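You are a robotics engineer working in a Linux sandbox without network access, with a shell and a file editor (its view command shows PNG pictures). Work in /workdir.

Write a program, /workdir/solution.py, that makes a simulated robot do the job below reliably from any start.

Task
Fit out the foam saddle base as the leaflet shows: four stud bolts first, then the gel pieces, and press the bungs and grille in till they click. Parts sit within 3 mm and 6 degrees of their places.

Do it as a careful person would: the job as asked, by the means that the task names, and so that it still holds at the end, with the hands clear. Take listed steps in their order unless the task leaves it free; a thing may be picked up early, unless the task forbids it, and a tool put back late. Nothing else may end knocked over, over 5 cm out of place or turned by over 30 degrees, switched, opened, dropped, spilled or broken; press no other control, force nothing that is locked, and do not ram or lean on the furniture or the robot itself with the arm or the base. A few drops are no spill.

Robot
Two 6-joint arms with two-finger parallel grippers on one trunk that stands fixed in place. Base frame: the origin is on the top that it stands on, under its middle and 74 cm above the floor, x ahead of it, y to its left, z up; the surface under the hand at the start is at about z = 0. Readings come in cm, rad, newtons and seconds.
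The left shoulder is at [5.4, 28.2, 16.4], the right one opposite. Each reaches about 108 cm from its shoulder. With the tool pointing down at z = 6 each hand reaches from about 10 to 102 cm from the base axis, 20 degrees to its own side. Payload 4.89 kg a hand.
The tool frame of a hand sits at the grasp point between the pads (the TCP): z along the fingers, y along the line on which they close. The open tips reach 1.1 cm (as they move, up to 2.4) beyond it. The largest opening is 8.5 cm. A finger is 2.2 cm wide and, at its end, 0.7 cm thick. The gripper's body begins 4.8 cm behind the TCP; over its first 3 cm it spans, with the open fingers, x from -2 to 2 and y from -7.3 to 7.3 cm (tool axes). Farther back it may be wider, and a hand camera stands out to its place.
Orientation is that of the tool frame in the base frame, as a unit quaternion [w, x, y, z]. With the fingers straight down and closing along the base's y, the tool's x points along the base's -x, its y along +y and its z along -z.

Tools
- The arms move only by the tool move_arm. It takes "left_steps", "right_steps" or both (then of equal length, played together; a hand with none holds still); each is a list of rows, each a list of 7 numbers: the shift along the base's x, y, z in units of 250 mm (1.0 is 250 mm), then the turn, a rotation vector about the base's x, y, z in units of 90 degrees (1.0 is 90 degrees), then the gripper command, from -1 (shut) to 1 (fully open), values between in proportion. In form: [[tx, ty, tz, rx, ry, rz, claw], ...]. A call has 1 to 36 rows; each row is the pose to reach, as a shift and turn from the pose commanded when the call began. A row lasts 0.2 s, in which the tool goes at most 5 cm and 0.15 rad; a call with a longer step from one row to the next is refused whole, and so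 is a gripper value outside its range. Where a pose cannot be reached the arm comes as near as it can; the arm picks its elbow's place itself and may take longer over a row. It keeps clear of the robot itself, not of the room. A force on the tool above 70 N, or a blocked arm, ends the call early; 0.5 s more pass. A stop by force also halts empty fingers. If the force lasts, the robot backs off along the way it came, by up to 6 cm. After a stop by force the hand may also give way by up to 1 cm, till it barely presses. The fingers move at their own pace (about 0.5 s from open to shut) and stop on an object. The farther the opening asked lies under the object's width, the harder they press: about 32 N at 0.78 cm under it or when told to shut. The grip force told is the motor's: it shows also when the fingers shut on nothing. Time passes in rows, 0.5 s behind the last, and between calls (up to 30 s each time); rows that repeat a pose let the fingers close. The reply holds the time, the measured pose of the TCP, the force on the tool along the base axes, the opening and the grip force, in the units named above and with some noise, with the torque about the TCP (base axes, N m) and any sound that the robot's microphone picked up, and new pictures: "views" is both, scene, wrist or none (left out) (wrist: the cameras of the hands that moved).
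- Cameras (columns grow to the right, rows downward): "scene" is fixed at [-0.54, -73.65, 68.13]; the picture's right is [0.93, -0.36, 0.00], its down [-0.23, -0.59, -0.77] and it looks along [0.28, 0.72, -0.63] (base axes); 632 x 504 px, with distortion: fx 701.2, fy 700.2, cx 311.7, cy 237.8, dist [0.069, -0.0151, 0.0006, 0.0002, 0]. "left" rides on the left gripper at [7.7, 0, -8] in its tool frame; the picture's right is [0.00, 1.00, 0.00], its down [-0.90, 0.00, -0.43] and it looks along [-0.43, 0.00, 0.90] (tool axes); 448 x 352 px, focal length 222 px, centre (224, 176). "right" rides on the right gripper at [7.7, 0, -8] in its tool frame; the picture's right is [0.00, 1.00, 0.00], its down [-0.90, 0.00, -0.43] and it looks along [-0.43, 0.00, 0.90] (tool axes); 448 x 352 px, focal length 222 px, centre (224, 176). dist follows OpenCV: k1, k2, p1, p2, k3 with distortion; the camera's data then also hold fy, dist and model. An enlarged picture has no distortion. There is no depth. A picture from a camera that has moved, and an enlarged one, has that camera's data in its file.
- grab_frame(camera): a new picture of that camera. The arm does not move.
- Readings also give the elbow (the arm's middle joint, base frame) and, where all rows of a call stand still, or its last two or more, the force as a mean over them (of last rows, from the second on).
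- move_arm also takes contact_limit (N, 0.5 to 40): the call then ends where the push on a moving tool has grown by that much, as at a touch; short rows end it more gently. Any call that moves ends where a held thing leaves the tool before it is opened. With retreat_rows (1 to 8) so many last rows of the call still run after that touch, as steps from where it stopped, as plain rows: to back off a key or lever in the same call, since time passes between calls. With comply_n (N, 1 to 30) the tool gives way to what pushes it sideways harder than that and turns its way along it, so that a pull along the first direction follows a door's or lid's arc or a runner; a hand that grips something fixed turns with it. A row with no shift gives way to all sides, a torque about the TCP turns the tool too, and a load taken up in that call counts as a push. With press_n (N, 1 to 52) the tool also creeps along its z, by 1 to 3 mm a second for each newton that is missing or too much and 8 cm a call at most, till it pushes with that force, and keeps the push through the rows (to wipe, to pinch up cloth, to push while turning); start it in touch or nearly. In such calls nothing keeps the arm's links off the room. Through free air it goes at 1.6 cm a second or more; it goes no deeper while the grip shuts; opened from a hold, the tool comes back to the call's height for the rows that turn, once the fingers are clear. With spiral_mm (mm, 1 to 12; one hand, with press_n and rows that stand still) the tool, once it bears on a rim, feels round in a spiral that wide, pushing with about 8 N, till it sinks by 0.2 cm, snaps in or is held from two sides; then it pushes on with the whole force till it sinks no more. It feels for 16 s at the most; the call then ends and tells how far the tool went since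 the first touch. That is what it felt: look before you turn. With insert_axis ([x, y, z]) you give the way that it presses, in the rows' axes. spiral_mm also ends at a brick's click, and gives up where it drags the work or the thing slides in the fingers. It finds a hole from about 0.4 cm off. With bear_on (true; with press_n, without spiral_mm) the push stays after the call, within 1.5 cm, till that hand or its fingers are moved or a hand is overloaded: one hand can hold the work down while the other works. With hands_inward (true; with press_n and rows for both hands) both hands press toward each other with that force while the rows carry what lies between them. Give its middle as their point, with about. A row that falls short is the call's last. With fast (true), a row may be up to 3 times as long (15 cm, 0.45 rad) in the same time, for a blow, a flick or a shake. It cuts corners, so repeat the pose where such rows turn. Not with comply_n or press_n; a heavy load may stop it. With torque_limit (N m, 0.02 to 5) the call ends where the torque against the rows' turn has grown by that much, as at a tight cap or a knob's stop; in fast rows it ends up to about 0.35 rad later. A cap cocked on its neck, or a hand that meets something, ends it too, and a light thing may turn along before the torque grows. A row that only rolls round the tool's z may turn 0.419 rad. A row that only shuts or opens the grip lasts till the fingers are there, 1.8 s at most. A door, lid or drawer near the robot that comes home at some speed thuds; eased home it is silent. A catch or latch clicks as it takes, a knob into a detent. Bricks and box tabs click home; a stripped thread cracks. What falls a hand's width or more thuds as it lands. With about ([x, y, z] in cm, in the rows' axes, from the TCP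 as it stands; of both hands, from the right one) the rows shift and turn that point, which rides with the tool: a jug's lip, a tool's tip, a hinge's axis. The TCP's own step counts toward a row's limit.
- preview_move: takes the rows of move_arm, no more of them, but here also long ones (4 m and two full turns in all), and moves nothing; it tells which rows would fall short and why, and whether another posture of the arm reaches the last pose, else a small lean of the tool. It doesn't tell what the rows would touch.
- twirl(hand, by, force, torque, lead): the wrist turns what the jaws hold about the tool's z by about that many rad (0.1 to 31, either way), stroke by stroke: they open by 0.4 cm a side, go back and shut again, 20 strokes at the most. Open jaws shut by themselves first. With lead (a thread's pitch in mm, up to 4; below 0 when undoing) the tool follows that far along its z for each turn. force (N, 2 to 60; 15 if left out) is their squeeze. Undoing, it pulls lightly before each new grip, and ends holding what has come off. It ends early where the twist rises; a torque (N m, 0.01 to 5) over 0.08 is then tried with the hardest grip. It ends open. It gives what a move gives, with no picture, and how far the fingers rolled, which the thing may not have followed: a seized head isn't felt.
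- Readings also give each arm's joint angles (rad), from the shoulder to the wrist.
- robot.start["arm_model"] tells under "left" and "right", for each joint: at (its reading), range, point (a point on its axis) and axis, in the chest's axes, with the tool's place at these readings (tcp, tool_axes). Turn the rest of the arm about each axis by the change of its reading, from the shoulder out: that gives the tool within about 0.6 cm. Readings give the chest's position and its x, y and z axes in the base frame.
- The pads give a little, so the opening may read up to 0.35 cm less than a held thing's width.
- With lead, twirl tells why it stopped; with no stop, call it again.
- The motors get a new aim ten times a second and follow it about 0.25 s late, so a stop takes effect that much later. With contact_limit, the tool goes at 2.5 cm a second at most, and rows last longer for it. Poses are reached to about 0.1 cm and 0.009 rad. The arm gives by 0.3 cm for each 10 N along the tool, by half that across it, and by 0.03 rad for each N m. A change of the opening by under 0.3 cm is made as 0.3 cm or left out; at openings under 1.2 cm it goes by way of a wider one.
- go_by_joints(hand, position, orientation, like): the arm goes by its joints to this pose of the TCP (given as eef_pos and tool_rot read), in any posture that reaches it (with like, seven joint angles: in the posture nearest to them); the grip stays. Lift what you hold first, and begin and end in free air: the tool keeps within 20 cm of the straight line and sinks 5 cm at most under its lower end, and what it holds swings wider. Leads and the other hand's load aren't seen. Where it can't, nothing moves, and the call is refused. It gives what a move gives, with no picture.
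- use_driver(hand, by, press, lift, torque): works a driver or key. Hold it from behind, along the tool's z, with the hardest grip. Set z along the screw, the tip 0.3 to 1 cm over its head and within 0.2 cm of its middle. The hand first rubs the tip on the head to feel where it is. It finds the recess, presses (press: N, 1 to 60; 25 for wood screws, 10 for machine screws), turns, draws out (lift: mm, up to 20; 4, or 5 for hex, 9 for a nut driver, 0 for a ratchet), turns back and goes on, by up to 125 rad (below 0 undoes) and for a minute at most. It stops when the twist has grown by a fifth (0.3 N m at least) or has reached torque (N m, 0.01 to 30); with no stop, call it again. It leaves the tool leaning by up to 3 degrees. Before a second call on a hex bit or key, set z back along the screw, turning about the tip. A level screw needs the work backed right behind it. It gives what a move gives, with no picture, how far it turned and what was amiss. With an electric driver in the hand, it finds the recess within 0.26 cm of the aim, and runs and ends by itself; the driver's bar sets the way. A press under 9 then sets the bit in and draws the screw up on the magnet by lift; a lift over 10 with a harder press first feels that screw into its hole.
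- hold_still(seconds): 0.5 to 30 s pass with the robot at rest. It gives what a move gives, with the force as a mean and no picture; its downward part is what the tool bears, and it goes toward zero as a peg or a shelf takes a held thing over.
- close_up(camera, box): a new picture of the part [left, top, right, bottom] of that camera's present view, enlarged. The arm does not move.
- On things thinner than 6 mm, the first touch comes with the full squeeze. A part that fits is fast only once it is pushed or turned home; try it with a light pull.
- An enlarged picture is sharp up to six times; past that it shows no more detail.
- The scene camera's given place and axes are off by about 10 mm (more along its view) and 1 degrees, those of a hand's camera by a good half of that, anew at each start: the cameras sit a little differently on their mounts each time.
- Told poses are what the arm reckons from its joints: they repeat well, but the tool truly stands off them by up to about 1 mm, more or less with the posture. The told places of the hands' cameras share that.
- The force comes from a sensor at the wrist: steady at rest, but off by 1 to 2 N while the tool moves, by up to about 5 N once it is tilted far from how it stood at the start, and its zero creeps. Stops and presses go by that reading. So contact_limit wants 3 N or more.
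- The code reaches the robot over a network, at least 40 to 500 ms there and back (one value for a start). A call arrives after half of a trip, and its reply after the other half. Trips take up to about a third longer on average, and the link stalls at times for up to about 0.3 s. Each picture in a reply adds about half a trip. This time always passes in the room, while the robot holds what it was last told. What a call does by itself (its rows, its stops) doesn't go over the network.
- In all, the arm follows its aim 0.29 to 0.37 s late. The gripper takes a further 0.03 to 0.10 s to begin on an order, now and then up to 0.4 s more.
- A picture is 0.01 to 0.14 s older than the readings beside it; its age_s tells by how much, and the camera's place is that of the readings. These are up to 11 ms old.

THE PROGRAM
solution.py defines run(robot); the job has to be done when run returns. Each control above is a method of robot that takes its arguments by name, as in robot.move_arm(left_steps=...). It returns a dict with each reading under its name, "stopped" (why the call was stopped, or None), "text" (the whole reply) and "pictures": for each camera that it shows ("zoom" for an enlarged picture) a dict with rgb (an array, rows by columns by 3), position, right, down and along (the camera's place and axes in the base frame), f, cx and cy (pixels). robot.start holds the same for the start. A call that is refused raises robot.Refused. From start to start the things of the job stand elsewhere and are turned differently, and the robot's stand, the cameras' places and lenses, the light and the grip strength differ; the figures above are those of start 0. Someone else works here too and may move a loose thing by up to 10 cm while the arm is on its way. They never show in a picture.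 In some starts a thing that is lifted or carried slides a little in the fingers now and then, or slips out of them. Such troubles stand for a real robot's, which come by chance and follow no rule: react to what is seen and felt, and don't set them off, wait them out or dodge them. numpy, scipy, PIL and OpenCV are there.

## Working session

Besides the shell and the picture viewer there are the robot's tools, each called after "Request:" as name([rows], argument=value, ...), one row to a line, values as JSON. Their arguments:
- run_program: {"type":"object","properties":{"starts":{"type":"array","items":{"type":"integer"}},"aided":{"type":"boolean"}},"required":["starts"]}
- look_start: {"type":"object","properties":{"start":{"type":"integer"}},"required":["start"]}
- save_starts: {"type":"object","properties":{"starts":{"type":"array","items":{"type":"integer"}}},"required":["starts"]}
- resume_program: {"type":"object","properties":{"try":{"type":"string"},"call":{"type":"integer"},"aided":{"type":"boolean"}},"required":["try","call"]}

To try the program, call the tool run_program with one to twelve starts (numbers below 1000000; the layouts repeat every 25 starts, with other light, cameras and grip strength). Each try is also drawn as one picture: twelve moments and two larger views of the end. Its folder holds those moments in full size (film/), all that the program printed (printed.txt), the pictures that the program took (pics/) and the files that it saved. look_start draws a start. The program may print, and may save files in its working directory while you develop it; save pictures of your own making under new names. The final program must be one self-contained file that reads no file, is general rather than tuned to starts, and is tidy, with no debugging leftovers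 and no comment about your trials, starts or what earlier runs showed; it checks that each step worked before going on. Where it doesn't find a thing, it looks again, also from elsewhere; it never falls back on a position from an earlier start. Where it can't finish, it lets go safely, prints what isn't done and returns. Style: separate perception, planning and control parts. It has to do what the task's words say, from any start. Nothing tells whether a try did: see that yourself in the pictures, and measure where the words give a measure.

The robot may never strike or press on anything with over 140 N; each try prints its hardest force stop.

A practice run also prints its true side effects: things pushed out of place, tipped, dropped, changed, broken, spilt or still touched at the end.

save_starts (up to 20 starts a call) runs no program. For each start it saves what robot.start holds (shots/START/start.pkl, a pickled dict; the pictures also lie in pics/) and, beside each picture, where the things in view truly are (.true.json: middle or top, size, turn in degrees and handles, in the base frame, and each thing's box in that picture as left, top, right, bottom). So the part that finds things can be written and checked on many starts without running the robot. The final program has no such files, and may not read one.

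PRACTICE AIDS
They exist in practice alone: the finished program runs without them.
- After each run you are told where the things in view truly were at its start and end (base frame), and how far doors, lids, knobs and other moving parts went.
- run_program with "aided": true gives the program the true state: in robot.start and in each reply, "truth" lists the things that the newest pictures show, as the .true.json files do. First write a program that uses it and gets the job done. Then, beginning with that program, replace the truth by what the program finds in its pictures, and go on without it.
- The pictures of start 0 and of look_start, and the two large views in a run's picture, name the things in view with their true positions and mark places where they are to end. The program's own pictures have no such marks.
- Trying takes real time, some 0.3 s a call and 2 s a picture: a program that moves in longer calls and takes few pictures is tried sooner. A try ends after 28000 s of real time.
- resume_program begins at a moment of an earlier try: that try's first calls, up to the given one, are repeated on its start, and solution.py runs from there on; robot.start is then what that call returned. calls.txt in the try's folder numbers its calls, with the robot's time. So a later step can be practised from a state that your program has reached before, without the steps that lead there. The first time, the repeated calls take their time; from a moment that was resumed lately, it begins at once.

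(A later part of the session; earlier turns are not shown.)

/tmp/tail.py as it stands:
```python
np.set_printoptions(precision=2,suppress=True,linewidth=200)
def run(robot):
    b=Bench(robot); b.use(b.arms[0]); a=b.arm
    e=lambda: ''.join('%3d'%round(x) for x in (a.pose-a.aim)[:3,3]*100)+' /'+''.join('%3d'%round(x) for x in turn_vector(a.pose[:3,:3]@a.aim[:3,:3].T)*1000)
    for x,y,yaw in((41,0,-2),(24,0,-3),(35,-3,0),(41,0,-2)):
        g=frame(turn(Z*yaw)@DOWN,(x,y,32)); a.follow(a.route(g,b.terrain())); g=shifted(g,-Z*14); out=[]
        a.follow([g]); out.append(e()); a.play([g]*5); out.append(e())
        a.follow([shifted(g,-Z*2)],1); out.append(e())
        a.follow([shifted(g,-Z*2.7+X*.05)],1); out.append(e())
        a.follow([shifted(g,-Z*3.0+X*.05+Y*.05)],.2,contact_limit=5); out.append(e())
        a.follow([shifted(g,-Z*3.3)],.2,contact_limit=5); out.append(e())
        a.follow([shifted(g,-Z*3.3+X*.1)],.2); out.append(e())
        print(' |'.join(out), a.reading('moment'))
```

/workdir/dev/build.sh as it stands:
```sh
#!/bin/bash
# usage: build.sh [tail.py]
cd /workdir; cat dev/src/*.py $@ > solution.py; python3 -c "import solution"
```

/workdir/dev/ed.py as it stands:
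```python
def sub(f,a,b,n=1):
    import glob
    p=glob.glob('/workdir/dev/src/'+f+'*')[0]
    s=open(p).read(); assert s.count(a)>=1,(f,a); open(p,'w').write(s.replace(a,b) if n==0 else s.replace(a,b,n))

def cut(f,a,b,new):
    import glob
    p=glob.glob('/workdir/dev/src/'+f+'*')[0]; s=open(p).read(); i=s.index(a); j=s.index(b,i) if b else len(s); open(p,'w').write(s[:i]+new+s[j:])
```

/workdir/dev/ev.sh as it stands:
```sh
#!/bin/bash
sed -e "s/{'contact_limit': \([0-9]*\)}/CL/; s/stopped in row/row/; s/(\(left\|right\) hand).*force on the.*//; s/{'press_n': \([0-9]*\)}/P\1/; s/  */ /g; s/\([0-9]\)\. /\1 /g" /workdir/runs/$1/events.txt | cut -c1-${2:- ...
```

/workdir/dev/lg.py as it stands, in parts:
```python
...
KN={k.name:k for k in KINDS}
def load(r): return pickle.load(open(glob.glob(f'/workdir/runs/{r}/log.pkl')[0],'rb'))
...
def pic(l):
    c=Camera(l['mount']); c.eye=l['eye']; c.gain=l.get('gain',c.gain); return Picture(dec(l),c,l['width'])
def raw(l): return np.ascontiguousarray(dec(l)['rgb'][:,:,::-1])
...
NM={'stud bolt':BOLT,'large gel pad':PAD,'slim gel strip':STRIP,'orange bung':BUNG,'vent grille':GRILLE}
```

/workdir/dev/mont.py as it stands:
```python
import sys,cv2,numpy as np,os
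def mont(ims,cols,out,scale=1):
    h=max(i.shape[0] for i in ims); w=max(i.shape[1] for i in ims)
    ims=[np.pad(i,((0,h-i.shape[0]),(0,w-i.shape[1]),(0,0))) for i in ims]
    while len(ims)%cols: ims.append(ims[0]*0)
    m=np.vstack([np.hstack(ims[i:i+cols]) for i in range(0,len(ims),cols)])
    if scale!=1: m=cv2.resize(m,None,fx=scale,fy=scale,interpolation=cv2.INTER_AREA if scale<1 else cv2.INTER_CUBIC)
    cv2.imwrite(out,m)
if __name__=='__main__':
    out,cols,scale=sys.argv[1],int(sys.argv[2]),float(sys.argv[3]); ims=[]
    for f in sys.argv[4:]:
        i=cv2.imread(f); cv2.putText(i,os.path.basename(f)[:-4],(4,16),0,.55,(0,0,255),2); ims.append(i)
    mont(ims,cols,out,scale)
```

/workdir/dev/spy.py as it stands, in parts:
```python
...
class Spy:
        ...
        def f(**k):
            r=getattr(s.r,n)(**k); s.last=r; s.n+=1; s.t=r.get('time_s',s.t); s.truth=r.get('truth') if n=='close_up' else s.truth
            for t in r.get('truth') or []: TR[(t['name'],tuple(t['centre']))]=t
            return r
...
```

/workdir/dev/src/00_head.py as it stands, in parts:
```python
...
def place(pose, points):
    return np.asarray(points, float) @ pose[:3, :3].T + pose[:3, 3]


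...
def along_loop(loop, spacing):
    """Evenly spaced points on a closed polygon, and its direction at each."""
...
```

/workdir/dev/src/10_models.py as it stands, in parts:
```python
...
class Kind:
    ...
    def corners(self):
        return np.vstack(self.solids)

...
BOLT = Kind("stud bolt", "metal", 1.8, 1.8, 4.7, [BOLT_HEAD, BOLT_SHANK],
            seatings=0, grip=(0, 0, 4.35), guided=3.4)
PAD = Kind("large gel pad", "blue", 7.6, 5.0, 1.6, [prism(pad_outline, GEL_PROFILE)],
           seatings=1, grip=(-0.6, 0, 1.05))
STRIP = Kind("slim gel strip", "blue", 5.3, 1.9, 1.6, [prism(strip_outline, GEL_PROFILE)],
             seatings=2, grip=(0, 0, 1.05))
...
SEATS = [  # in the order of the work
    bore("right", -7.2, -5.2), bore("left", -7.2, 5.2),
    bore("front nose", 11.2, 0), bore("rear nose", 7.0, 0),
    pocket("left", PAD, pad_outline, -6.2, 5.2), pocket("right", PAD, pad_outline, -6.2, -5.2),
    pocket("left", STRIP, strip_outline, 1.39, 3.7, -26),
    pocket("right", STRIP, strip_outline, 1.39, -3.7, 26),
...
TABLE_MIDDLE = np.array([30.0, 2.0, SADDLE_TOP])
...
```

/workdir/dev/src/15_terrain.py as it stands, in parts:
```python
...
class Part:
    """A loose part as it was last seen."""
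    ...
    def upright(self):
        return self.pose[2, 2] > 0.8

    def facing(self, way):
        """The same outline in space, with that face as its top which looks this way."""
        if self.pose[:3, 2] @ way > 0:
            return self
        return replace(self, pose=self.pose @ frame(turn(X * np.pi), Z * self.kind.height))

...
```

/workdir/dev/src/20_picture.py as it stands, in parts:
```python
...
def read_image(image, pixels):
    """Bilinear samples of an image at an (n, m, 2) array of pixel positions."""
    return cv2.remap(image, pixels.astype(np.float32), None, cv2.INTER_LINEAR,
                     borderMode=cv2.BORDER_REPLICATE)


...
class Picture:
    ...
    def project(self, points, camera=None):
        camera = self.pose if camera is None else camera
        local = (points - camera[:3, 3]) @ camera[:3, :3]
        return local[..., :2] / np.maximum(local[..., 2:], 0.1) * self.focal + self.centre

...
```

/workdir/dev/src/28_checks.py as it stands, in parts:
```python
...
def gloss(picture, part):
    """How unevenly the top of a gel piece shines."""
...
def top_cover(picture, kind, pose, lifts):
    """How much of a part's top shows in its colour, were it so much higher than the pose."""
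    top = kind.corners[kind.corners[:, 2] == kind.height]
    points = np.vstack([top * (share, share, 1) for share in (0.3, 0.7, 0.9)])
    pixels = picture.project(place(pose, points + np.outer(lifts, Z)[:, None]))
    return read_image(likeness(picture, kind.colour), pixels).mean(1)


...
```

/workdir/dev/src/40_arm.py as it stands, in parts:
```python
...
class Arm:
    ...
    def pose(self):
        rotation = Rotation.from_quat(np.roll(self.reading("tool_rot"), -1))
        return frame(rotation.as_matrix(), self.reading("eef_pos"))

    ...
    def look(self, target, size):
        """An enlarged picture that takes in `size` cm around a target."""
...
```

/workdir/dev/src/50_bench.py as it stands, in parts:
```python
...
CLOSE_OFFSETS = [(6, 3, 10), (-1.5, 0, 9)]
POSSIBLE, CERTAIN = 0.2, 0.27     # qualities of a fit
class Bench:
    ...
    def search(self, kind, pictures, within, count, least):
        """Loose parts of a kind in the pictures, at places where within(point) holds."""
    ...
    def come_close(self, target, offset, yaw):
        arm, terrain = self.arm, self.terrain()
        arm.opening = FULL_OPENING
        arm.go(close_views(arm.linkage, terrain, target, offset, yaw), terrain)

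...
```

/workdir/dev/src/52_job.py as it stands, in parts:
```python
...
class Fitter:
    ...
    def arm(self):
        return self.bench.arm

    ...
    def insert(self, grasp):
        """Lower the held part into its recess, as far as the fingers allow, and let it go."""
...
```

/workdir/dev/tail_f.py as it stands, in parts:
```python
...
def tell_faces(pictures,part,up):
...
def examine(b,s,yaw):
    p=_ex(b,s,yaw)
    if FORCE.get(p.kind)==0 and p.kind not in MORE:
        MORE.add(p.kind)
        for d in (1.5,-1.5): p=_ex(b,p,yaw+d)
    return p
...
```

Request:
run_program(starts=[122,124,127,128], aided=true)

```text
start 122: the program ran to its end; ended at 901 s after 520 calls; force stops 0; side effects: none; picture: runs/023_start122/film.png
truly, at the start (base frame, cm): stud bolt middle [24.6, 20.2, 3.6], turned 117.0 degrees; stud bolt middle [29.0, 24.0, 3.6], turned -90.0 degrees; stud bolt middle [29.0, 29.0, 3.6], turned -90.0 degrees; large gel pad middle [15.4, -13.2, 0.8], turned 132.0 degrees; large gel pad middle [25.2, -28.5, 1.4], turned 137.0 degrees; slim gel strip middle [41.2, -13.0, 2.0], turned -86.0 degrees; slim gel strip middle [37.2, -21.8, 2.0], turned 151.0 degrees; orange bung middle [38.5, 21.2, 2.0], turned -122.0 degrees; orange bung middle [34.4, 30.8, 2.0], turned -161.0 degrees; vent grille middle [45.0, 22.0, 2.0], turned -75.0 degrees; gel leaflet middle [63.2, 3.9, 13.3], turned -91.0 degrees; foam saddle base middle [36.2, 5.0, 5.2], turned -90.0 degrees; yellow cloth middle [37.6, 53.2, 1.8], its own corners [[26.0, 49.4, 0.1], [35.1, 52.7, 0.1], [49.4, 62.7, 0.1], [38.6, 48.6, 5.5]], 21% lying open; gel work board middle [35.5, 5.0, 2.3], turned -90.0 degrees
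truly, at the end (base frame, cm): stud bolt middle [24.6, 20.2, 3.6], turned 117.0 degrees; stud bolt middle [18.2, 29.3, 2.4], turned 97.0 degrees; stud bolt middle [29.0, 24.0, 3.6], turned -90.0 degrees; stud bolt middle [29.0, 29.0, 3.6], turned -90.0 degrees; large gel pad middle [15.4, -13.2, 0.8], turned 132.0 degrees; large gel pad middle [28.6, 10.4, 7.3], turned 91.0 degrees; slim gel strip middle [36.3, 9.0, 7.3], turned 65.0 degrees; slim gel strip middle [37.2, -21.8, 2.0], turned 151.0 degrees; orange bung middle [46.1, 5.4, 7.3], turned -23.0 degrees; orange bung middle [41.9, 5.4, 7.3], turned -53.0 degrees; vent grille middle [45.0, 22.0, 2.0], turned -75.0 degrees; foam saddle base middle [36.2, 5.3, 5.2], turned -89.0 degrees; gel work board middle [35.5, 5.0, 2.3], turned -90.0 degrees; gel leaflet middle [63.2, 3.9, 13.3], turned -91.0 degrees
t 901 cpu 141 pics 125 previews [21, 129]

start 124: the program crashed; ended at 447 s after 250 calls; force stops 0; side effects: none; picture: runs/023_start124/film.png
truly, at the start (base frame, cm): stud bolt middle [20.0, 12.7, 3.6], turned 131.0 degrees; stud bolt middle [20.3, 21.0, 3.6], turned -136.0 degrees; stud bolt middle [29.0, 14.0, 3.6], turned -90.0 degrees; stud bolt middle [29.0, 19.0, 3.6], turned -90.0 degrees; large gel pad middle [25.5, -22.0, 2.0], turned -70.0 degrees; large gel pad middle [28.1, -31.6, 2.0], turned -167.0 degrees; slim gel strip middle [44.8, -19.7, 2.0], turned -75.0 degrees; slim gel strip middle [37.8, -34.6, 2.0], turned -173.0 degrees; orange bung middle [38.3, 9.0, 2.0], turned -5.0 degrees; orange bung middle [45.5, 23.9, 2.0], turned -137.0 degrees; vent grille middle [45.0, 12.0, 2.0], turned -75.0 degrees; gel leaflet middle [63.7, -3.9, 13.3],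 turned -90.0 degrees; foam saddle base middle [36.2, -5.0, 5.2], turned -90.0 degrees; yellow cloth middle [37.6, 43.2, 1.8], its own corners [[26.0, 39.4, 0.1], [35.1, 42.7, 0.1], [49.4, 52.6, 0.1], [38.7, 38.6, 5.5]], 21% lying open; gel work board middle [35.5, -5.0, 2.3], turned -90.0 degrees
truly, at the end (base frame, cm): stud bolt middle [20.0, 12.7, 3.6], turned 131.0 degrees; stud bolt middle [20.3, 21.0, 3.6], turned -136.0 degrees; stud bolt middle [29.0, 14.0, 3.6], turned -90.0 degrees; stud bolt middle [29.0, 19.0, 3.6], turned -90.0 degrees; large gel pad middle [40.7, 20.0, 3.6], turned 0.0 degrees; large gel pad middle [27.8, -29.9, 2.0], turned -31.0 degrees; slim gel strip middle [44.8, -19.7, 2.0], turned -75.0 degrees; slim gel strip middle [37.8, -34.6, 2.0], turned -173.0 degrees; orange bung middle [38.3, 9.0, 2.0], turned -5.0 degrees; orange bung middle [45.5, 23.9, 2.0], turned -137.0 degrees; vent grille middle [45.0, 12.0, 2.0], turned -75.0 degrees; foam saddle base middle [36.2, -5.0, 5.2], turned -90.0 degrees; gel work board middle [35.5, -5.0, 2.3], turned -90.0 degrees; gel leaflet middle [63.7, -3.9, 13.3], turned -90.0 degrees
left large gel pad: the part is no longer where it was; looking again
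t 446 cpu 141 pics 62 previews [21, 68]
Traceback (most recent call last):
  File "solution.py", line 2079, in run
    try: _run(SPY)
         ~~~~^^^^^
  File "solution.py", line 2109, in _run
    try: Fitter(b,SEATS[i]).fit()
         ~~~~~~~~~~~~~~~~~~~~~~^^
  File "solution.py", line 2037, in g
    try: r=f(*a,**k)
           ~^^^^^^^^
  File "solution.py", line 1987, in fit
    if self.attempt(number):
       ~~~~~~~~~~~~^^^^^^^^
  File "solution.py", line 2037, in g
    try: r=f(*a,**k)
           ~^^^^^^^^
  File "solution.py", line 1956, in attempt
    bench, choices = self.bench, self.choices()
                                 ~~~~~~~~~~~~^^
  File "solution.py", line 2104, in choices
    return sorted(C,key=lambda c:norm(c[0].middle-at)>8) if f.setbacks else C
           ~~~~~~^^^^^^^^^^^^^^^^^^^^^^^^^^^^^^^^^^^^^^^
  File "solution.py", line 2104, in <lambda>
    return sorted(C,key=lambda c:norm(c[0].middle-at)>8) if f.setbacks else C
                                      ~~~~~~~~~~~^~~
TypeError: unsupported operand type(s) for -: 'float' and 'NoneType'

start 127: the program crashed; ended at 451 s after 258 calls; force stops 0; side effects: none; picture: runs/023_start127/film.png
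truly, at the start (base frame, cm): stud bolt middle [17.4, 20.3, 3.6], turned -24.0 degrees; stud bolt middle [25.2, 21.0, 3.6], turned -79.0 degrees; stud bolt middle [24.0, 29.0, 3.6], turned -90.0 degrees; large gel pad middle [20.5, -12.0, 2.0], turned -70.0 degrees; large gel pad middle [15.0, -23.8, 2.0], turned -13.0 degrees; slim gel strip middle [41.8, -14.5, 2.0], turned -85.0 degrees; slim gel strip middle [31.7, -27.3, 1.6], turned -165.0 degrees; orange bung middle [31.5, 22.0, 2.0], turned -90.0 degrees; orange bung middle [37.9, 32.3, 2.0], turned -32.0 degrees; vent grille middle [40.0, 22.0, 2.0], turned -75.0 degrees; foam saddle base middle [31.2, 5.0, 5.2], turned -90.0 degrees; gel leaflet middle [57.9, 3.6, 13.3], turned -90.0 degrees; gel work board middle [30.5, 5.0, 2.3], turned -90.0 degrees; yellow cloth middle [32.6, 53.2, 1.8], its own corners [[21.0, 49.4, 0.1], [30.1, 52.7, 0.1], [44.4, 62.6, 0.1], [33.7, 48.6, 5.5]], 21% lying open
truly, at the end (base frame, cm): stud bolt middle [17.4, 20.3, 3.6], turned -24.0 degrees; stud bolt middle [11.0, 27.1, 2.4], turned -16.0 degrees; stud bolt middle [25.2, 21.0, 3.6], turned -79.0 degrees; stud bolt middle [24.0, 29.0, 3.6], turned -90.0 degrees; large gel pad middle [25.6, -17.5, 3.6], turned -121.0 degrees; large gel pad middle [15.0, -23.8, 2.0], turned -13.0 degrees; slim gel strip middle [41.8, -14.5, 2.0], turned -85.0 degrees; slim gel strip middle [31.7, -27.3, 1.6], turned -165.0 degrees; orange bung middle [31.5, 22.0, 2.0], turned -90.0 degrees; orange bung middle [37.9, 32.3, 2.0], turned -32.0 degrees; vent grille middle [40.0, 22.0, 2.0], turned -75.0 degrees; foam saddle base middle [31.2, 5.0, 5.2], turned -90.0 degrees; gel work board middle [30.5, 5.0, 2.3], turned -90.0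 degrees; gel leaflet middle [57.9, 3.6, 13.3], turned -90.0 degrees
t 450 cpu 118 pics 67 previews [11, 72]
Traceback (most recent call last):
  File "solution.py", line 2079, in run
    try: _run(SPY)
         ~~~~^^^^^
  File "solution.py", line 2109, in _run
    try: Fitter(b,SEATS[i]).fit()
         ~~~~~~~~~~~~~~~~~~~~~~^^
  File "solution.py", line 2037, in g
    try: r=f(*a,**k)
           ~^^^^^^^^
  File "solution.py", line 1987, in fit
    if self.attempt(number):
       ~~~~~~~~~~~~^^^^^^^^
  File "solution.py", line 2037, in g
    try: r=f(*a,**k)
           ~^^^^^^^^
  File "solution.py", line 1956, in attempt
    bench, choices = self.bench, self.choices()
                                 ~~~~~~~~~~~~^^
  File "solution.py", line 2104, in choices
    return sorted(C,key=lambda c:norm(c[0].middle-at)>8) if f.setbacks else C
           ~~~~~~^^^^^^^^^^^^^^^^^^^^^^^^^^^^^^^^^^^^^^^
  File "solution.py", line 2104, in <lambda>
    return sorted(C,key=lambda c:norm(c[0].middle-at)>8) if f.setbacks else C
                                      ~~~~~~~~~~~^~~
TypeError: unsupported operand type(s) for -: 'float' and 'NoneType'

start 128: the program ran to its end; ended at 874 s after 450 calls; force stops 0; side effects: none; picture: runs/023_start128/film.png
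truly, at the start (base frame, cm): stud bolt middle [20.8, 19.0, 3.6], turned -113.0 degrees; stud bolt middle [18.9, 24.2, 2.4], turned 89.0 degrees; stud bolt middle [29.1, 15.2, 3.6], turned 140.0 degrees; stud bolt middle [29.0, 24.0, 3.6], turned -90.0 degrees; large gel pad middle [14.3, -5.3, 0.8], turned 170.0 degrees; large gel pad middle [27.3, -33.6, 1.4], turned 61.0 degrees; slim gel strip middle [40.9, -16.2, 2.0], turned 26.0 degrees; slim gel strip middle [37.0, -22.0, 2.0], turned -102.0 degrees; orange bung middle [37.3, 16.0, 2.0], turned -118.0 degrees; orange bung middle [38.5, 32.7, 0.8], turned 78.0 degrees; vent grille middle [43.5, 17.0, 2.0], turned 16.0 degrees; gel leaflet middle [63.5, 4.6, 13.3], turned -90.0 degrees; yellow cloth middle [37.6, 48.2, 1.8], its own corners [[26.0, 44.4, 0.1], [35.1, 47.7, 0.1], [49.4, 57.6, 0.1], [38.7, 43.6, 5.5]], 21% lying open; foam saddle base middle [36.2, 0.0, 5.2], turned -90.0 degrees; gel work board middle [35.5, 0.0, 2.3], turned -90.0 degrees
truly, at the end (base frame, cm): stud bolt middle [20.8, 19.0, 3.6], turned -113.0 degrees; stud bolt middle [18.9, 24.2, 2.4], turned 89.0 degrees; stud bolt middle [29.1, 15.2, 3.6], turned 140.0 degrees; large gel pad middle [14.3, -5.3, 0.8], turned 170.0 degrees; large gel pad middle [28.7, 5.3, 7.3], turned 90.0 degrees; slim gel strip middle [42.6, -16.1, 2.0], turned 180.0 degrees; slim gel strip middle [36.3, 3.8, 7.3], turned -116.0 degrees; orange bung middle [46.1, 0.1, 7.3], turned -50.0 degrees; orange bung middle [41.9, 0.1, 7.3], turned 127.0 degrees; vent grille middle [43.5, 17.0, 2.0], turned 16.0 degrees; foam saddle base middle [36.2, 0.1, 5.2], turned -90.0 degrees; gel work board middle [35.5, 0.0, 2.3], turned -90.0 degrees; gel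 leaflet middle [63.5, 4.6, 13.3], turned -90.0 degrees
left large gel pad: the part is no longer where it was; looking again
rear bung: the part is no longer where it was; looking again
t 874 cpu 96 pics 105 previews [30, 109]
```

```bash
cd /workdir; dev/ev.sh 023_start122 110 | grep -v "\-- call\| stock" | cut -d' ' -f3- | sed 's/err\[.*\]//'; for r in 124 127 128; do echo "## $r"; dev/ev.sh 023_start$r 110 | grep  "exam\|gloss\|set down\|pick\|==\|chamf" | cut -d' ' -f3- | sed 's/err\[.*\]//' | tr '\n' '|'; echo; done
```

```text
23 == left large gel pad
25 gloss 0.070 0.065
25 examine right [ 25.2 -28.6 1.4] tilt 167 q0.82  tilt13
26 pick w5.29 lean24 cost20.00 TURN
27 held q0.79 [-0.1 0.27 0.27] [-0.9 -1 0.6]  tilt14
27 set down [ 27.9 -17 2.6] 166
32 gloss 0.104 0.071
32 examine right [ 28 -16.9 2 ] tilt 180 q0.84  tilt0
33 pick w7.59 lean53 cost17.28 TURN
34 held q0.70 [-0.02 0.08 0.12] [-1.8 -1 -1.3]  tilt0
34 set down [ 27.9 -17 3.7] 90
39 gloss 0.033 0.033
39 examine left [ 27.4 -17.2 3.6] tilt 90 q0.87  tilt90
40 pick w7.59 lean46 cost6.94 TURN
41 held q0.78 [-0.03 0.05 0.02] [-1.7 0.7 -1.5]  tilt90
41 set down [ 27.8 -14.1 2.3] 2
46 gloss 0.008 0.008
46 examine left [ 27.6 -14.1 2 ] tilt 180 q0.82  tilt180
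48 gloss 0.039 0.008
48 examine left [ 27.6 -14.2 2 ] tilt 1 q0.90  tilt180
50 gloss 0.009 0.027
50 examine left [ 27.6 -14.1 1.9] tilt 0 q0.83  tilt180
51 pick w5.00 lean0 cost0.00 
52 held q0.67 [-0.24 0.1 -0.03] [-0 -0.3 0.1]  tilt180
54 seated True  tilt180
54 play CL dz0.50 z10.46 [ 0 -0 0.] row 20 
54 == left slim gel strip
56 gloss 0.073 0.018
56 examine left [ 41.3 -12.9 2 ] tilt 180 q0.85  tilt0
57 pick w5.29 lean53 cost17.91 TURN
58 held q0.83 [-0.21 0.12 0.04] [0.5 0.5 0.2]  tilt1
58 set down [ 27.8 -17 2.5] 90
63 gloss 0.021 0.022
63 examine left [ 27.6 -17 2.1] tilt 91 q0.90  tilt90
64 pick w5.29 lean54 cost7.03 TURN
65 held q0.73 [-0.06 0.13 0 ] [-0.5 0.5 0.8]  tilt90
65 set down [ 27.9 -17 2.4] 12
70 gloss 0.007 0.007
70 examine left [ 27.6 -17 2 ] tilt 180 q0.89  tilt180
72 gloss 0.008 0.008
72 examine left [ 27.6 -17 1.9] tilt 179 q0.83  tilt180
74 gloss 0.008 0.009
74 examine left [ 27.6 -17 2.1] tilt 174 q0.73  tilt180
75 pick w5.29 lean48 cost17.27 TURN
76 held q0.92 [-0.05 0.1 0.22] [ 0.2 10.7 -0.2]  tilt180
76 set down [ 27.9 -14 2.3] 94
81 gloss 0.053 0.030
81 examine left [ 27.8 -14.1 2.1] tilt 89 q0.81  tilt90
82 pick w5.29 lean19 cost8.48 TURN
83 held q0.91 [ 0.05 0.12 -0.02] [-1.9 0.7 0.4]  tilt90
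83 set down [ 27.9 -16.9 2.2] 90
99 gloss 0.046 0.054
99 examine right [ 27.8 -17.1 2.1] tilt 90 q0.84  tilt90
100 pick w5.29 lean53 cost8.41 TURN
101 held q0.95 [0.14 0.09 0.01] [-0.4 0.1 -0.4]  tilt90
101 play CL dz0.07 z3.56 [0 2 2.] row 13 
101 set down [ 27.9 -17 2.3] 0
106 gloss 0.127 0.092
106 examine right [ 27.8 -17 2 ] tilt 0 q0.86  tilt0
107 pick w1.89 lean0 cost0.06 
108 held q0.84 [0.09 0.09 0.02] [-0.4 0.3 0.1]  tilt1
110 seated True  tilt0
110 play CL dz0.56 z10.52 [-1 0 1.] row 20 
110 == front bung
112 chamfer 0.00
112 examine right [38.5 21.2 2 ] tilt 1 q0.84  tilt0
113 pick w2.35 lean0 cost0.00 
114 held q0.91 [-0.02 0.1 -0.02] [-0.3 0 -0.4]  tilt1
116 held q0.83 [0.03 0.11 0.03] [ 0.5 0.2 -0.8]  tilt0
116 play CL dz1.80 z9.96 [-2 -1 2.] row 16 
117 seated True  tilt0
117 play CL dz1.84 z10.54 [-1 0 2.] row 10 
117 == rear bung
119 chamfer 0.03
119 examine right [34.4 30.8 2 ] tilt 0 q0.90  tilt0
120 pick w2.35 lean0 cost0.00 
121 held q0.91 [ 0.02 0.1 -0 ] [ 0.1 0.1 -0.1]  tilt1
123 held q0.88 [0.07 0.1 0.03] [-0.2 0.1 -0.4]  tilt1
123 play CL dz2.63 z10.79 [-1 0 -0.] row 11 
123 play CL dz1.75 z9.91 [-1 -1 2.] row 16 
124 seated True  tilt5
124 play CL dz1.84 z10.54 [0 0 2.] row 10 
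## 124
23 == left large gel pad|25 gloss 0.062 0.025|25 examine left [ 28.1 -31.7 2 ] tilt 179 q0.89  tilt0|26 pick w7.60 lean54 cost17.32 TURN|27 set down [ 34 -27.1 3.7] 90|32 gloss 0.051 0.028|32 examine left [ 33.7 -27.6 3.6] tilt 90 q0.83  tilt90|33 pick w7.60 lean37 cost7.84 TURN|34 set down [ 27.9 -30 2.5] 12|39 gloss 0.125 0.032|39 examine left [ 25.5 -22.1 2 ] tilt 180 q0.88  tilt0|40 !! pick the part is no longer where it was|45 gloss 0.078 0.030|45 examine left [ 31.3 -18.9 2 ] tilt 180 q0.88  tilt0|46 pick w7.60 lean44 cost18.96 TURN|47 set down [40 20 3.8] 90|
## 127
23 == left large gel pad|25 gloss 0.141 0.052|25 examine right [ 20.4 -12.1 2 ] tilt 180 q0.89  tilt0|26 pick w7.60 lean0 cost20.00 TURN|27 set down [ 25.8 -17.1 2 ] 180|32 gloss 0.119 0.092|32 examine right [ 26 -17.1 2 ] tilt 180 q0.81  tilt0|33 pick w7.60 lean53 cost17.29 TURN|34 set down [ 28.8 -17 3.7] 90|39 gloss 0.073 0.039|39 examine right [ 28.7 -17.3 3.7] tilt 90 q0.87  tilt90|40 pick w7.60 lean46 cost6.84 TURN|41 set down [ 22.8 -17.1 2.3] 2|46 gloss 0.053 0.007|46 examine right [ 22.8 -17 2 ] tilt 1 q0.87  tilt180|48 gloss 0.012 0.060|48 examine right [ 22.8 -17 2 ] tilt 0 q0.87  tilt180|50 gloss 0.007 0.004|50 examine right [ 22.8 -17 2 ] tilt 179 q0.89  tilt180|51 pick w7.60 lean54 cost17.32 TURN|52 set down [ 25.8 -17.1 3.7] 90|
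## 128
23 == left large gel pad|25 gloss 0.054 0.041|25 examine right [ 27.2 -33.5 1.3] tilt 168 q0.77  tilt13|26 pick w7.39 lean36 cost20.00 TURN|27 set down [ 27.9 -25 4 ] 90|32 gloss 0.084 0.036|32 examine right [ 28.7 -24.1 3.7] tilt 90 q0.87  tilt90|33 pick w7.60 lean47 cost7.25 TURN|34 set down [ 24.9 -22 2.6] 10|39 gloss 0.034 0.006|39 examine right [ 24.6 -21.6 2 ] tilt 2 q0.89  tilt180|41 gloss 0.023 0.108|41 examine right [ 24.6 -21.6 2 ] tilt 1 q0.83  tilt180|43 gloss 0.006 0.005|43 examine right [ 24.6 -21.6 2.1] tilt 179 q0.90  tilt180|44 !! pick the part is no longer where it was|49 gloss 0.004 0.075|49 examine left [ 24.7 -21.5 2.1] tilt 0 q0.86  tilt180|50 pick w5.00 lean0 cost0.08 |53 == left slim gel strip|55 gloss 0.055 0.015|55 examine left [ 40.9 -16.1 2 ] tilt 180 q0.78  tilt0|56 pick w5.28 lean44 cost19.04 TURN|57 set down [ 27.9 -21.9 2.5] 92|62 gloss 0.003 0.003|62 examine left [ 26.1 -21.9 2.3] tilt 180 q0.88  tilt180|64 gloss 0.004 0.003|64 examine left [ 26.1 -21.9 2 ] tilt 179 q0.75  tilt180|66 gloss 0.003 0.009|66 examine left [ 26.1 -21.9 2 ] tilt 180 q0.80  tilt180|67 pick w5.28 lean53 cost17.29 TURN|68 set down [ 27.9 -21.9 2.4] 90|73 gloss 0.045 0.050|73 examine right [ 27.8 -22 2.3] tilt 88 q0.74  tilt90|74 pick w5.28 lean52 cost6.95 TURN|75 set down [ 42.8 -16 2.4] 12|80 gloss 0.072 0.013|80 examine right [ 37 -22 2.] tilt 0 q0.85  tilt0|81 pick w1.92 lean0 cost0.00 |84 == front bung|86 chamfer 0.00|86 examine right [37.2 16.1 2 ] tilt 0 q0.86  tilt0|87 pick w2.32 lean0 cost0.00 |91 == rear bung|93 chamfer 0.00|93 examine right [38.4 32.7 0.9] tilt 2 q0.93  tilt0|94 !! pick the part is no longer where it was|99 chamfer 0.00|99 examine right [45 36.2 0.8] tilt 0 q0.82  tilt0|100 pick w2.36 lean11 cost0.48 |
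```

```bash
cd /workdir; dev/build.sh && cd dev && python3 - <<'E'
from lg import *
I=[]
for r,ii in (('023_start122',(47,50,69)),('023_start127',(45,48)),('023_start128',(38,41,49,61)),('019_start18',(71,72)),('017_start13',(93,94)),('023_start128',(55,80)),('013_start2',(84,))):
    L=load(r); I+=[cv2.resize(raw(L[i]),None,fx=.7,fy=.7) for i in ii]
mont(I,4,'/tmp/a.png')
E
```

```text
(no output)
```

View /tmp/a.png

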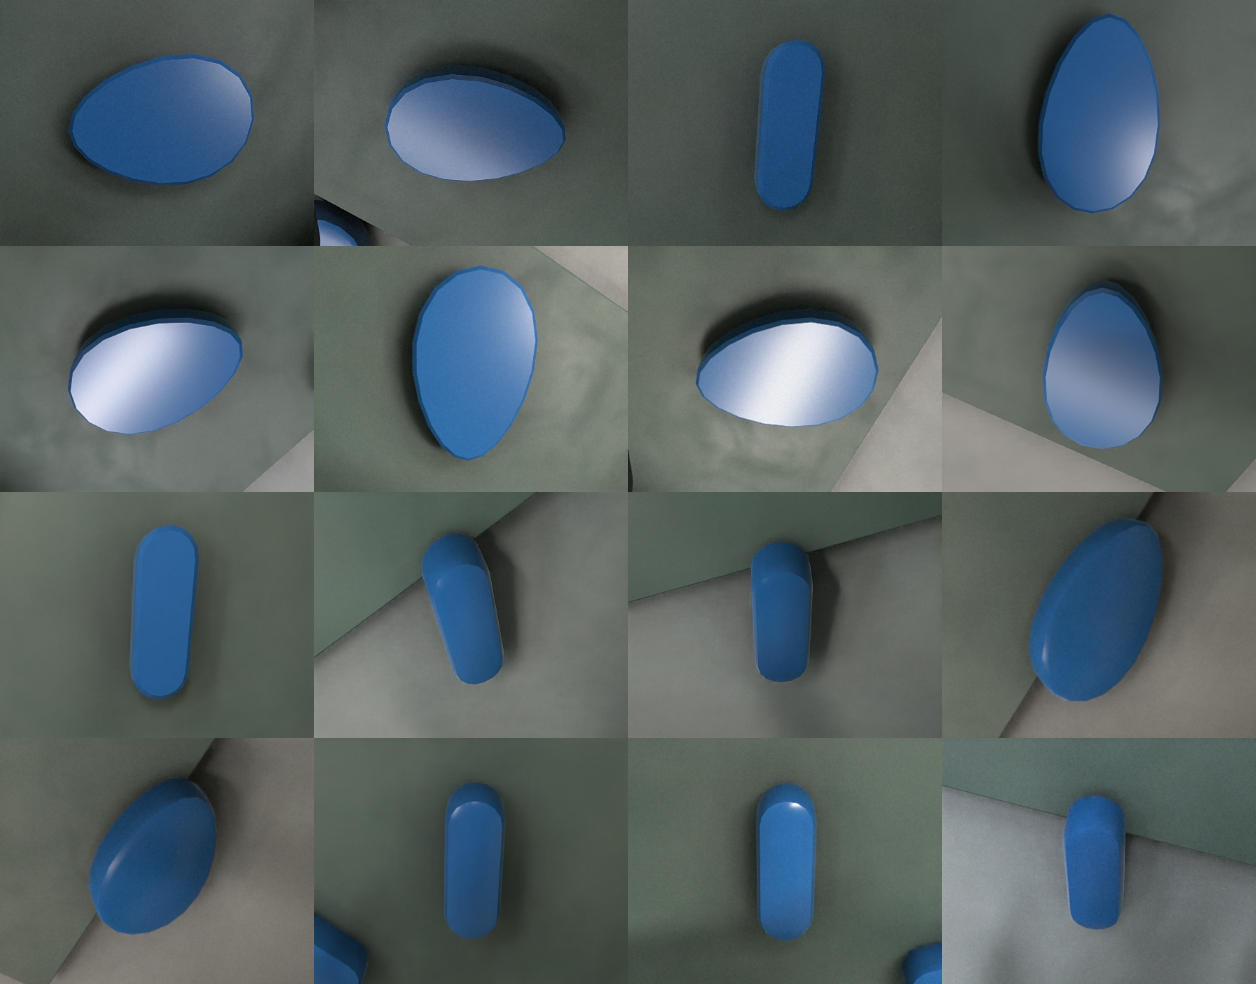

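```bash
cd /workdir/dev && cat > t10.py <<'E'
from lg import *
import os
def data():
    R=[]
    for r in sorted(glob.glob('/workdir/runs/01[3679]_*')+glob.glob('/workdir/runs/0[2-9]*')):
        r=r.split('/')[-1]
        try: L=load(r)
        except IndexError: continue
        for i,l in enumerate(L):
            if l['tag']=='examine' and l.get('found') and KN.get(l['kind']) in (PAD,STRIP):
                k=KN[l['kind']]; part=Part(k,l['found'][0][0]).facing(Z)
                T=min([t for t in l['truth'] or [] if NM.get(t['name']) is k],key=lambda t:norm(l['target']-t['centre']),default=None)
                if part.pose[2,2]>.5 and T: R.append((k.name,T['tilt'],r.replace('_start','/')+':%d'%i,part.pose,L[i-1:i+1]))
    pickle.dump(R,open('/tmp/gel.pkl','wb'))
if not os.path.exists('/tmp/gel.pkl'): data()
R=pickle.load(open('/tmp/gel.pkl','rb'))
def feats(p,part):
    k=part.kind; c=k.corners; rim=along_loop(c[c[:,2]==k.height],.15)[0]
    pts=np.vstack([rim*(s,s,1) for s in np.linspace(.2,1,9)])
    im=cv2.GaussianBlur(p.rgb,(0,0),1.5)
    r,g,b=read_image(im,p.project(place(part.pose,pts))[None])[0].T
    out={}
    for nm,v in (('w',r/(b+1)),('lb',np.log(b+1)),('lg',np.log(r+g+b+1))):
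        for deg in ((3,1),(4,2),(5,3)):
            A=np.polynomial.polynomial.polyvander2d(*pts.T[:2],deg)
            out[nm,deg]=np.std(v-A@np.linalg.lstsq(A,v,rcond=None)[0])
    return out
F=[(k,t,n,[feats(pic(x),Part(KN[k],pose)) for x in ll]) for k,t,n,pose,ll in R]
for k in (PAD.name,STRIP.name):
    for key in F[0][3][0]:
        v=lambda inv:sorted(round(1000*max(f[key] for f in x[3])) for x in F if x[0]==k and (x[1]>90)==inv)
        print(k[-3:],key,'up',v(False)[:6],'inv',v(True)[::-1][:6])
E
python3 t10.py
```

```text
pad ('w', (3, 1)) up [24, 31, 32, 35, 36, 42] inv [37, 19, 19, 18, 17, 17]
pad ('w', (4, 2)) up [21, 22, 22, 26, 29, 29] inv [12, 10, 8, 8, 5, 5]
pad ('w', (5, 3)) up [14, 16, 17, 17, 20, 22] inv [5, 5, 5, 5, 4, 3]
pad ('lb', (3, 1)) up [20, 20, 20, 22, 23, 23] inv [44, 26, 24, 23, 22, 19]
pad ('lb', (4, 2)) up [16, 16, 16, 17, 17, 19] inv [20, 16, 14, 13, 13, 11]
pad ('lb', (5, 3)) up [9, 12, 12, 13, 14, 15] inv [11, 10, 9, 9, 9, 9]
pad ('lg', (3, 1)) up [31, 38, 40, 42, 46, 51] inv [65, 33, 31, 27, 26, 24]
pad ('lg', (4, 2)) up [26, 28, 30, 30, 34, 37] inv [27, 17, 15, 14, 14, 13]
pad ('lg', (5, 3)) up [15, 22, 23, 23, 24, 26] inv [13, 11, 11, 11, 10, 10]
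rip ('w', (3, 1)) up [6, 15, 21, 21, 22, 23] inv [5, 5, 4, 4, 3, 2]
rip ('w', (4, 2)) up [5, 8, 9, 10, 13, 13] inv [5, 5, 4, 2, 2, 2]
rip ('w', (5, 3)) up [3, 5, 8, 8, 9, 9] inv [5, 5, 4, 2, 2, 2]
rip ('lb', (3, 1)) up [10, 12, 12, 13, 13, 14] inv [17, 10, 9, 9, 7, 6]
rip ('lb', (4, 2)) up [7, 8, 8, 10, 10, 11] inv [9, 7, 7, 6, 6, 4]
rip ('lb', (5, 3)) up [5, 7, 7, 7, 8, 8] inv [8, 6, 6, 5, 5, 4]
rip ('lg', (3, 1)) up [16, 16, 24, 25, 27, 27] inv [17, 12, 11, 11, 9, 6]
rip ('lg', (4, 2)) up [7, 13, 13, 14, 16, 18] inv [10, 9, 8, 7, 5, 4]
rip ('lg', (5, 3)) up [5, 9, 11, 11, 12, 13] inv [9, 9, 8, 6, 5, 4]
```

```bash
cd /workdir/dev && cat > /tmp/e3.py <<'E'
import sys; sys.path.insert(0,'/workdir/dev')
from ed import sub,cut
cut('28','def gloss(','def chamfer','''def gloss(picture, part):
    """How strongly small highlights show on a gel piece's top; a flat face has only broad ones."""
    kind = part.kind
    rim, _ = along_loop(kind.face(kind.height), 0.15)
    points = np.vstack([rim * (share, share, 1) for share in np.linspace(0.2, 1, 9)])
    pixels = picture.project(place(part.pose, points))
    red, _, blue = read_image(cv2.GaussianBlur(picture.rgb, (0, 0), 1.5), pixels[None])[0].T
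    whiteness = red / (blue + 1)
    degrees = [round(span / 1.6) for span in (kind.length, kind.width)]
    broad = np.polynomial.polynomial.polyvander2d(points[:, 0], points[:, 1], degrees)
    return np.std(whiteness - broad @ np.linalg.lstsq(broad, whiteness, rcond=None)[0])


''')
sub('28','''    corners, edges = part.kind.corners, []
''','''    edges = []
''')
sub('28','''[corners[corners[:, 2] == 0]], 0.1,
                               picture.fingers | ~inside)''','''[part.kind.face(0)], 0.1, picture.fingers | ~inside)''')
sub('28','top = kind.corners[kind.corners[:, 2] == kind.height]\n    points = np.vstack([top * (share','points = np.vstack([kind.face(kind.height) * (share')
sub('28','> 0.012 else','> 0.009 else')
sub('10','''    def middle(self, pose):''','''    def face(self, height):
        return self.corners[self.corners[:, 2] == height]

    def middle(self, pose):''')
cut('50','    def examine(','        self.loose = [part for part in self.besides','''    def examine(self, sighting, yaw):
        """The part as close looks show it: two, or four unless it is plainly upright."""
        kind, target, pictures = sighting.kind, sighting.middle, []
        for swerve in (0, 2):
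            for offset in CLOSE_OFFSETS:
                self.come_close(target, offset, yaw + swerve)
                pictures.append(self.arm.look(target, kind.size + 3))
            found = self.search(kind, pictures, lambda p: norm((p - target)[:2]) < 3, 1, CERTAIN)
            found = [tell_faces(pictures, part, self.laid_up) for part in found]
            if found[0].upright if found else sighting.quality < CERTAIN:
                break
''')
sub('40','self.parted_at = None           # where','self.parted_at = TABLE_MIDDLE   # where')
E
python3 /tmp/e3.py && ./build.sh && python3 - <<'E'
from lg import *
for r in ('021_start119','021_start121','021_start105','021_start120','023_start128','023_start122'):
    L=load(r); seen=[]
    for i,l in enumerate(L):
        for t in l['truth'] or []:
            if t['name'] in('orange bung','vent grille') and 7<t['centre'][2]<7.7:
                s=(t['name'][-4:],round(t['centre'][0]/4),t['centre'][2],t['tilt'])
                if s not in seen: seen.append(s)
    print(r,seen)
E
```

```text
021_start119 [('bung', 12, 7.3, 0), ('ille', 8, 7.4, 0)]
021_start121 [('bung', 12, 7.3, 2), ('bung', 12, 7.3, 0), ('ille', 8, 7.4, 0)]
021_start105 [('bung', 10, 7.4, 0), ('bung', 10, 7.3, 0), ('ille', 6, 7.4, 0)]
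021_start120 [('bung', 12, 7.3, 0), ('ille', 8, 7.4, 0)]
023_start128 [('bung', 12, 7.3, 0), ('bung', 10, 7.3, 0)]
023_start122 [('bung', 12, 7.3, 0), ('bung', 10, 7.4, 5)]
```

```bash
cd /workdir/dev && cat > t11.py <<'E'
from lg import *
from collections import defaultdict
R=defaultdict(list)
for r in sorted(glob.glob('/workdir/runs/01[79]_*')+glob.glob('/workdir/runs/0[2-9]*')):
    r=r.split('/')[-1]
    try: L=load(r)
    except IndexError: continue
    for i,l in enumerate(L):
        if 'seat' in l and l['truth']:
            s=SEATS[l['seat']]; k=s.kind; P=l['saddle']@s.pose; lifts=np.arange(0,3.5,.1); c=top_cover(pic(l),k,P,lifts)
            there=any(NM.get(t['name']) is k and norm(k.middle(P)-t['centre'])<.4 for t in l['truth'])
            R[k.name,there].append((round(float(c.max() if k is BOLT else c[lifts<1].max()),2),round(float(lifts[c.argmax()]),1),r.replace('_start','/')+':%d'%i))
for k,v in sorted(R.items()): print(k,len(v),sorted(v,reverse=not k[1])[:4], max(x[1] for x in v) if k==('stud bolt',True) else '')
E
python3 t11.py
```

```text
('bung', False) 81 [(1.0, 0.3, '019/106:77'), (1.0, 0.0, '019/18:88'), (1.0, 0.0, '019/18:82'), (1.0, 0.0, '019/116:77')] 
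('bung', True) 30 [(0.95, 0.1, '020/107:12'), (0.95, 0.1, '020/107:6'), (0.96, 0.0, '021/105:92'), (0.97, 0.0, '023/128:104')] 
('grille', False) 2 [(0.14, 0.5, '017/1:101'), (0.02, 0.5, '017/1:102')] 
('grille', True) 27 [(1.0, 0.0, '017/0:93'), (1.0, 0.0, '017/13:140'), (1.0, 0.0, '017/1:111'), (1.0, 0.0, '017/23:162')] 
('large gel pad', False) 28 [(0.0, 0.0, '021/119:53'), (0.0, 0.0, '021/119:52'), (0.0, 0.0, '017/18:97'), (0.0, 0.0, '017/18:96')] 
('large gel pad', True) 65 [(0.72, 0.0, '021/105:35'), (0.73, 0.0, '017/18:53'), (0.73, 0.0, '019/105:53'), (0.73, 0.7, '019/18:57')] 
('slim gel strip', True) 60 [(0.96, 0.6, '019/111:71'), (0.96, 0.7, '019/106:71'), (0.97, 0.6, '017/1:77'), (0.98, 0.6, '017/4:73')] 
('stud bolt', False) 12 [(0.02, 1.4, '017/23:65'), (0.02, 0.0, '017/23:86'), (0.02, 0.0, '017/23:50'), (0.02, 0.0, '017/23:49')] 
('stud bolt', True) 72 [(1.0, 0.0, '017/0:29'), (1.0, 0.0, '017/0:35'), (1.0, 0.0, '017/0:41'), (1.0, 0.0, '017/0:47')] 0.1
```

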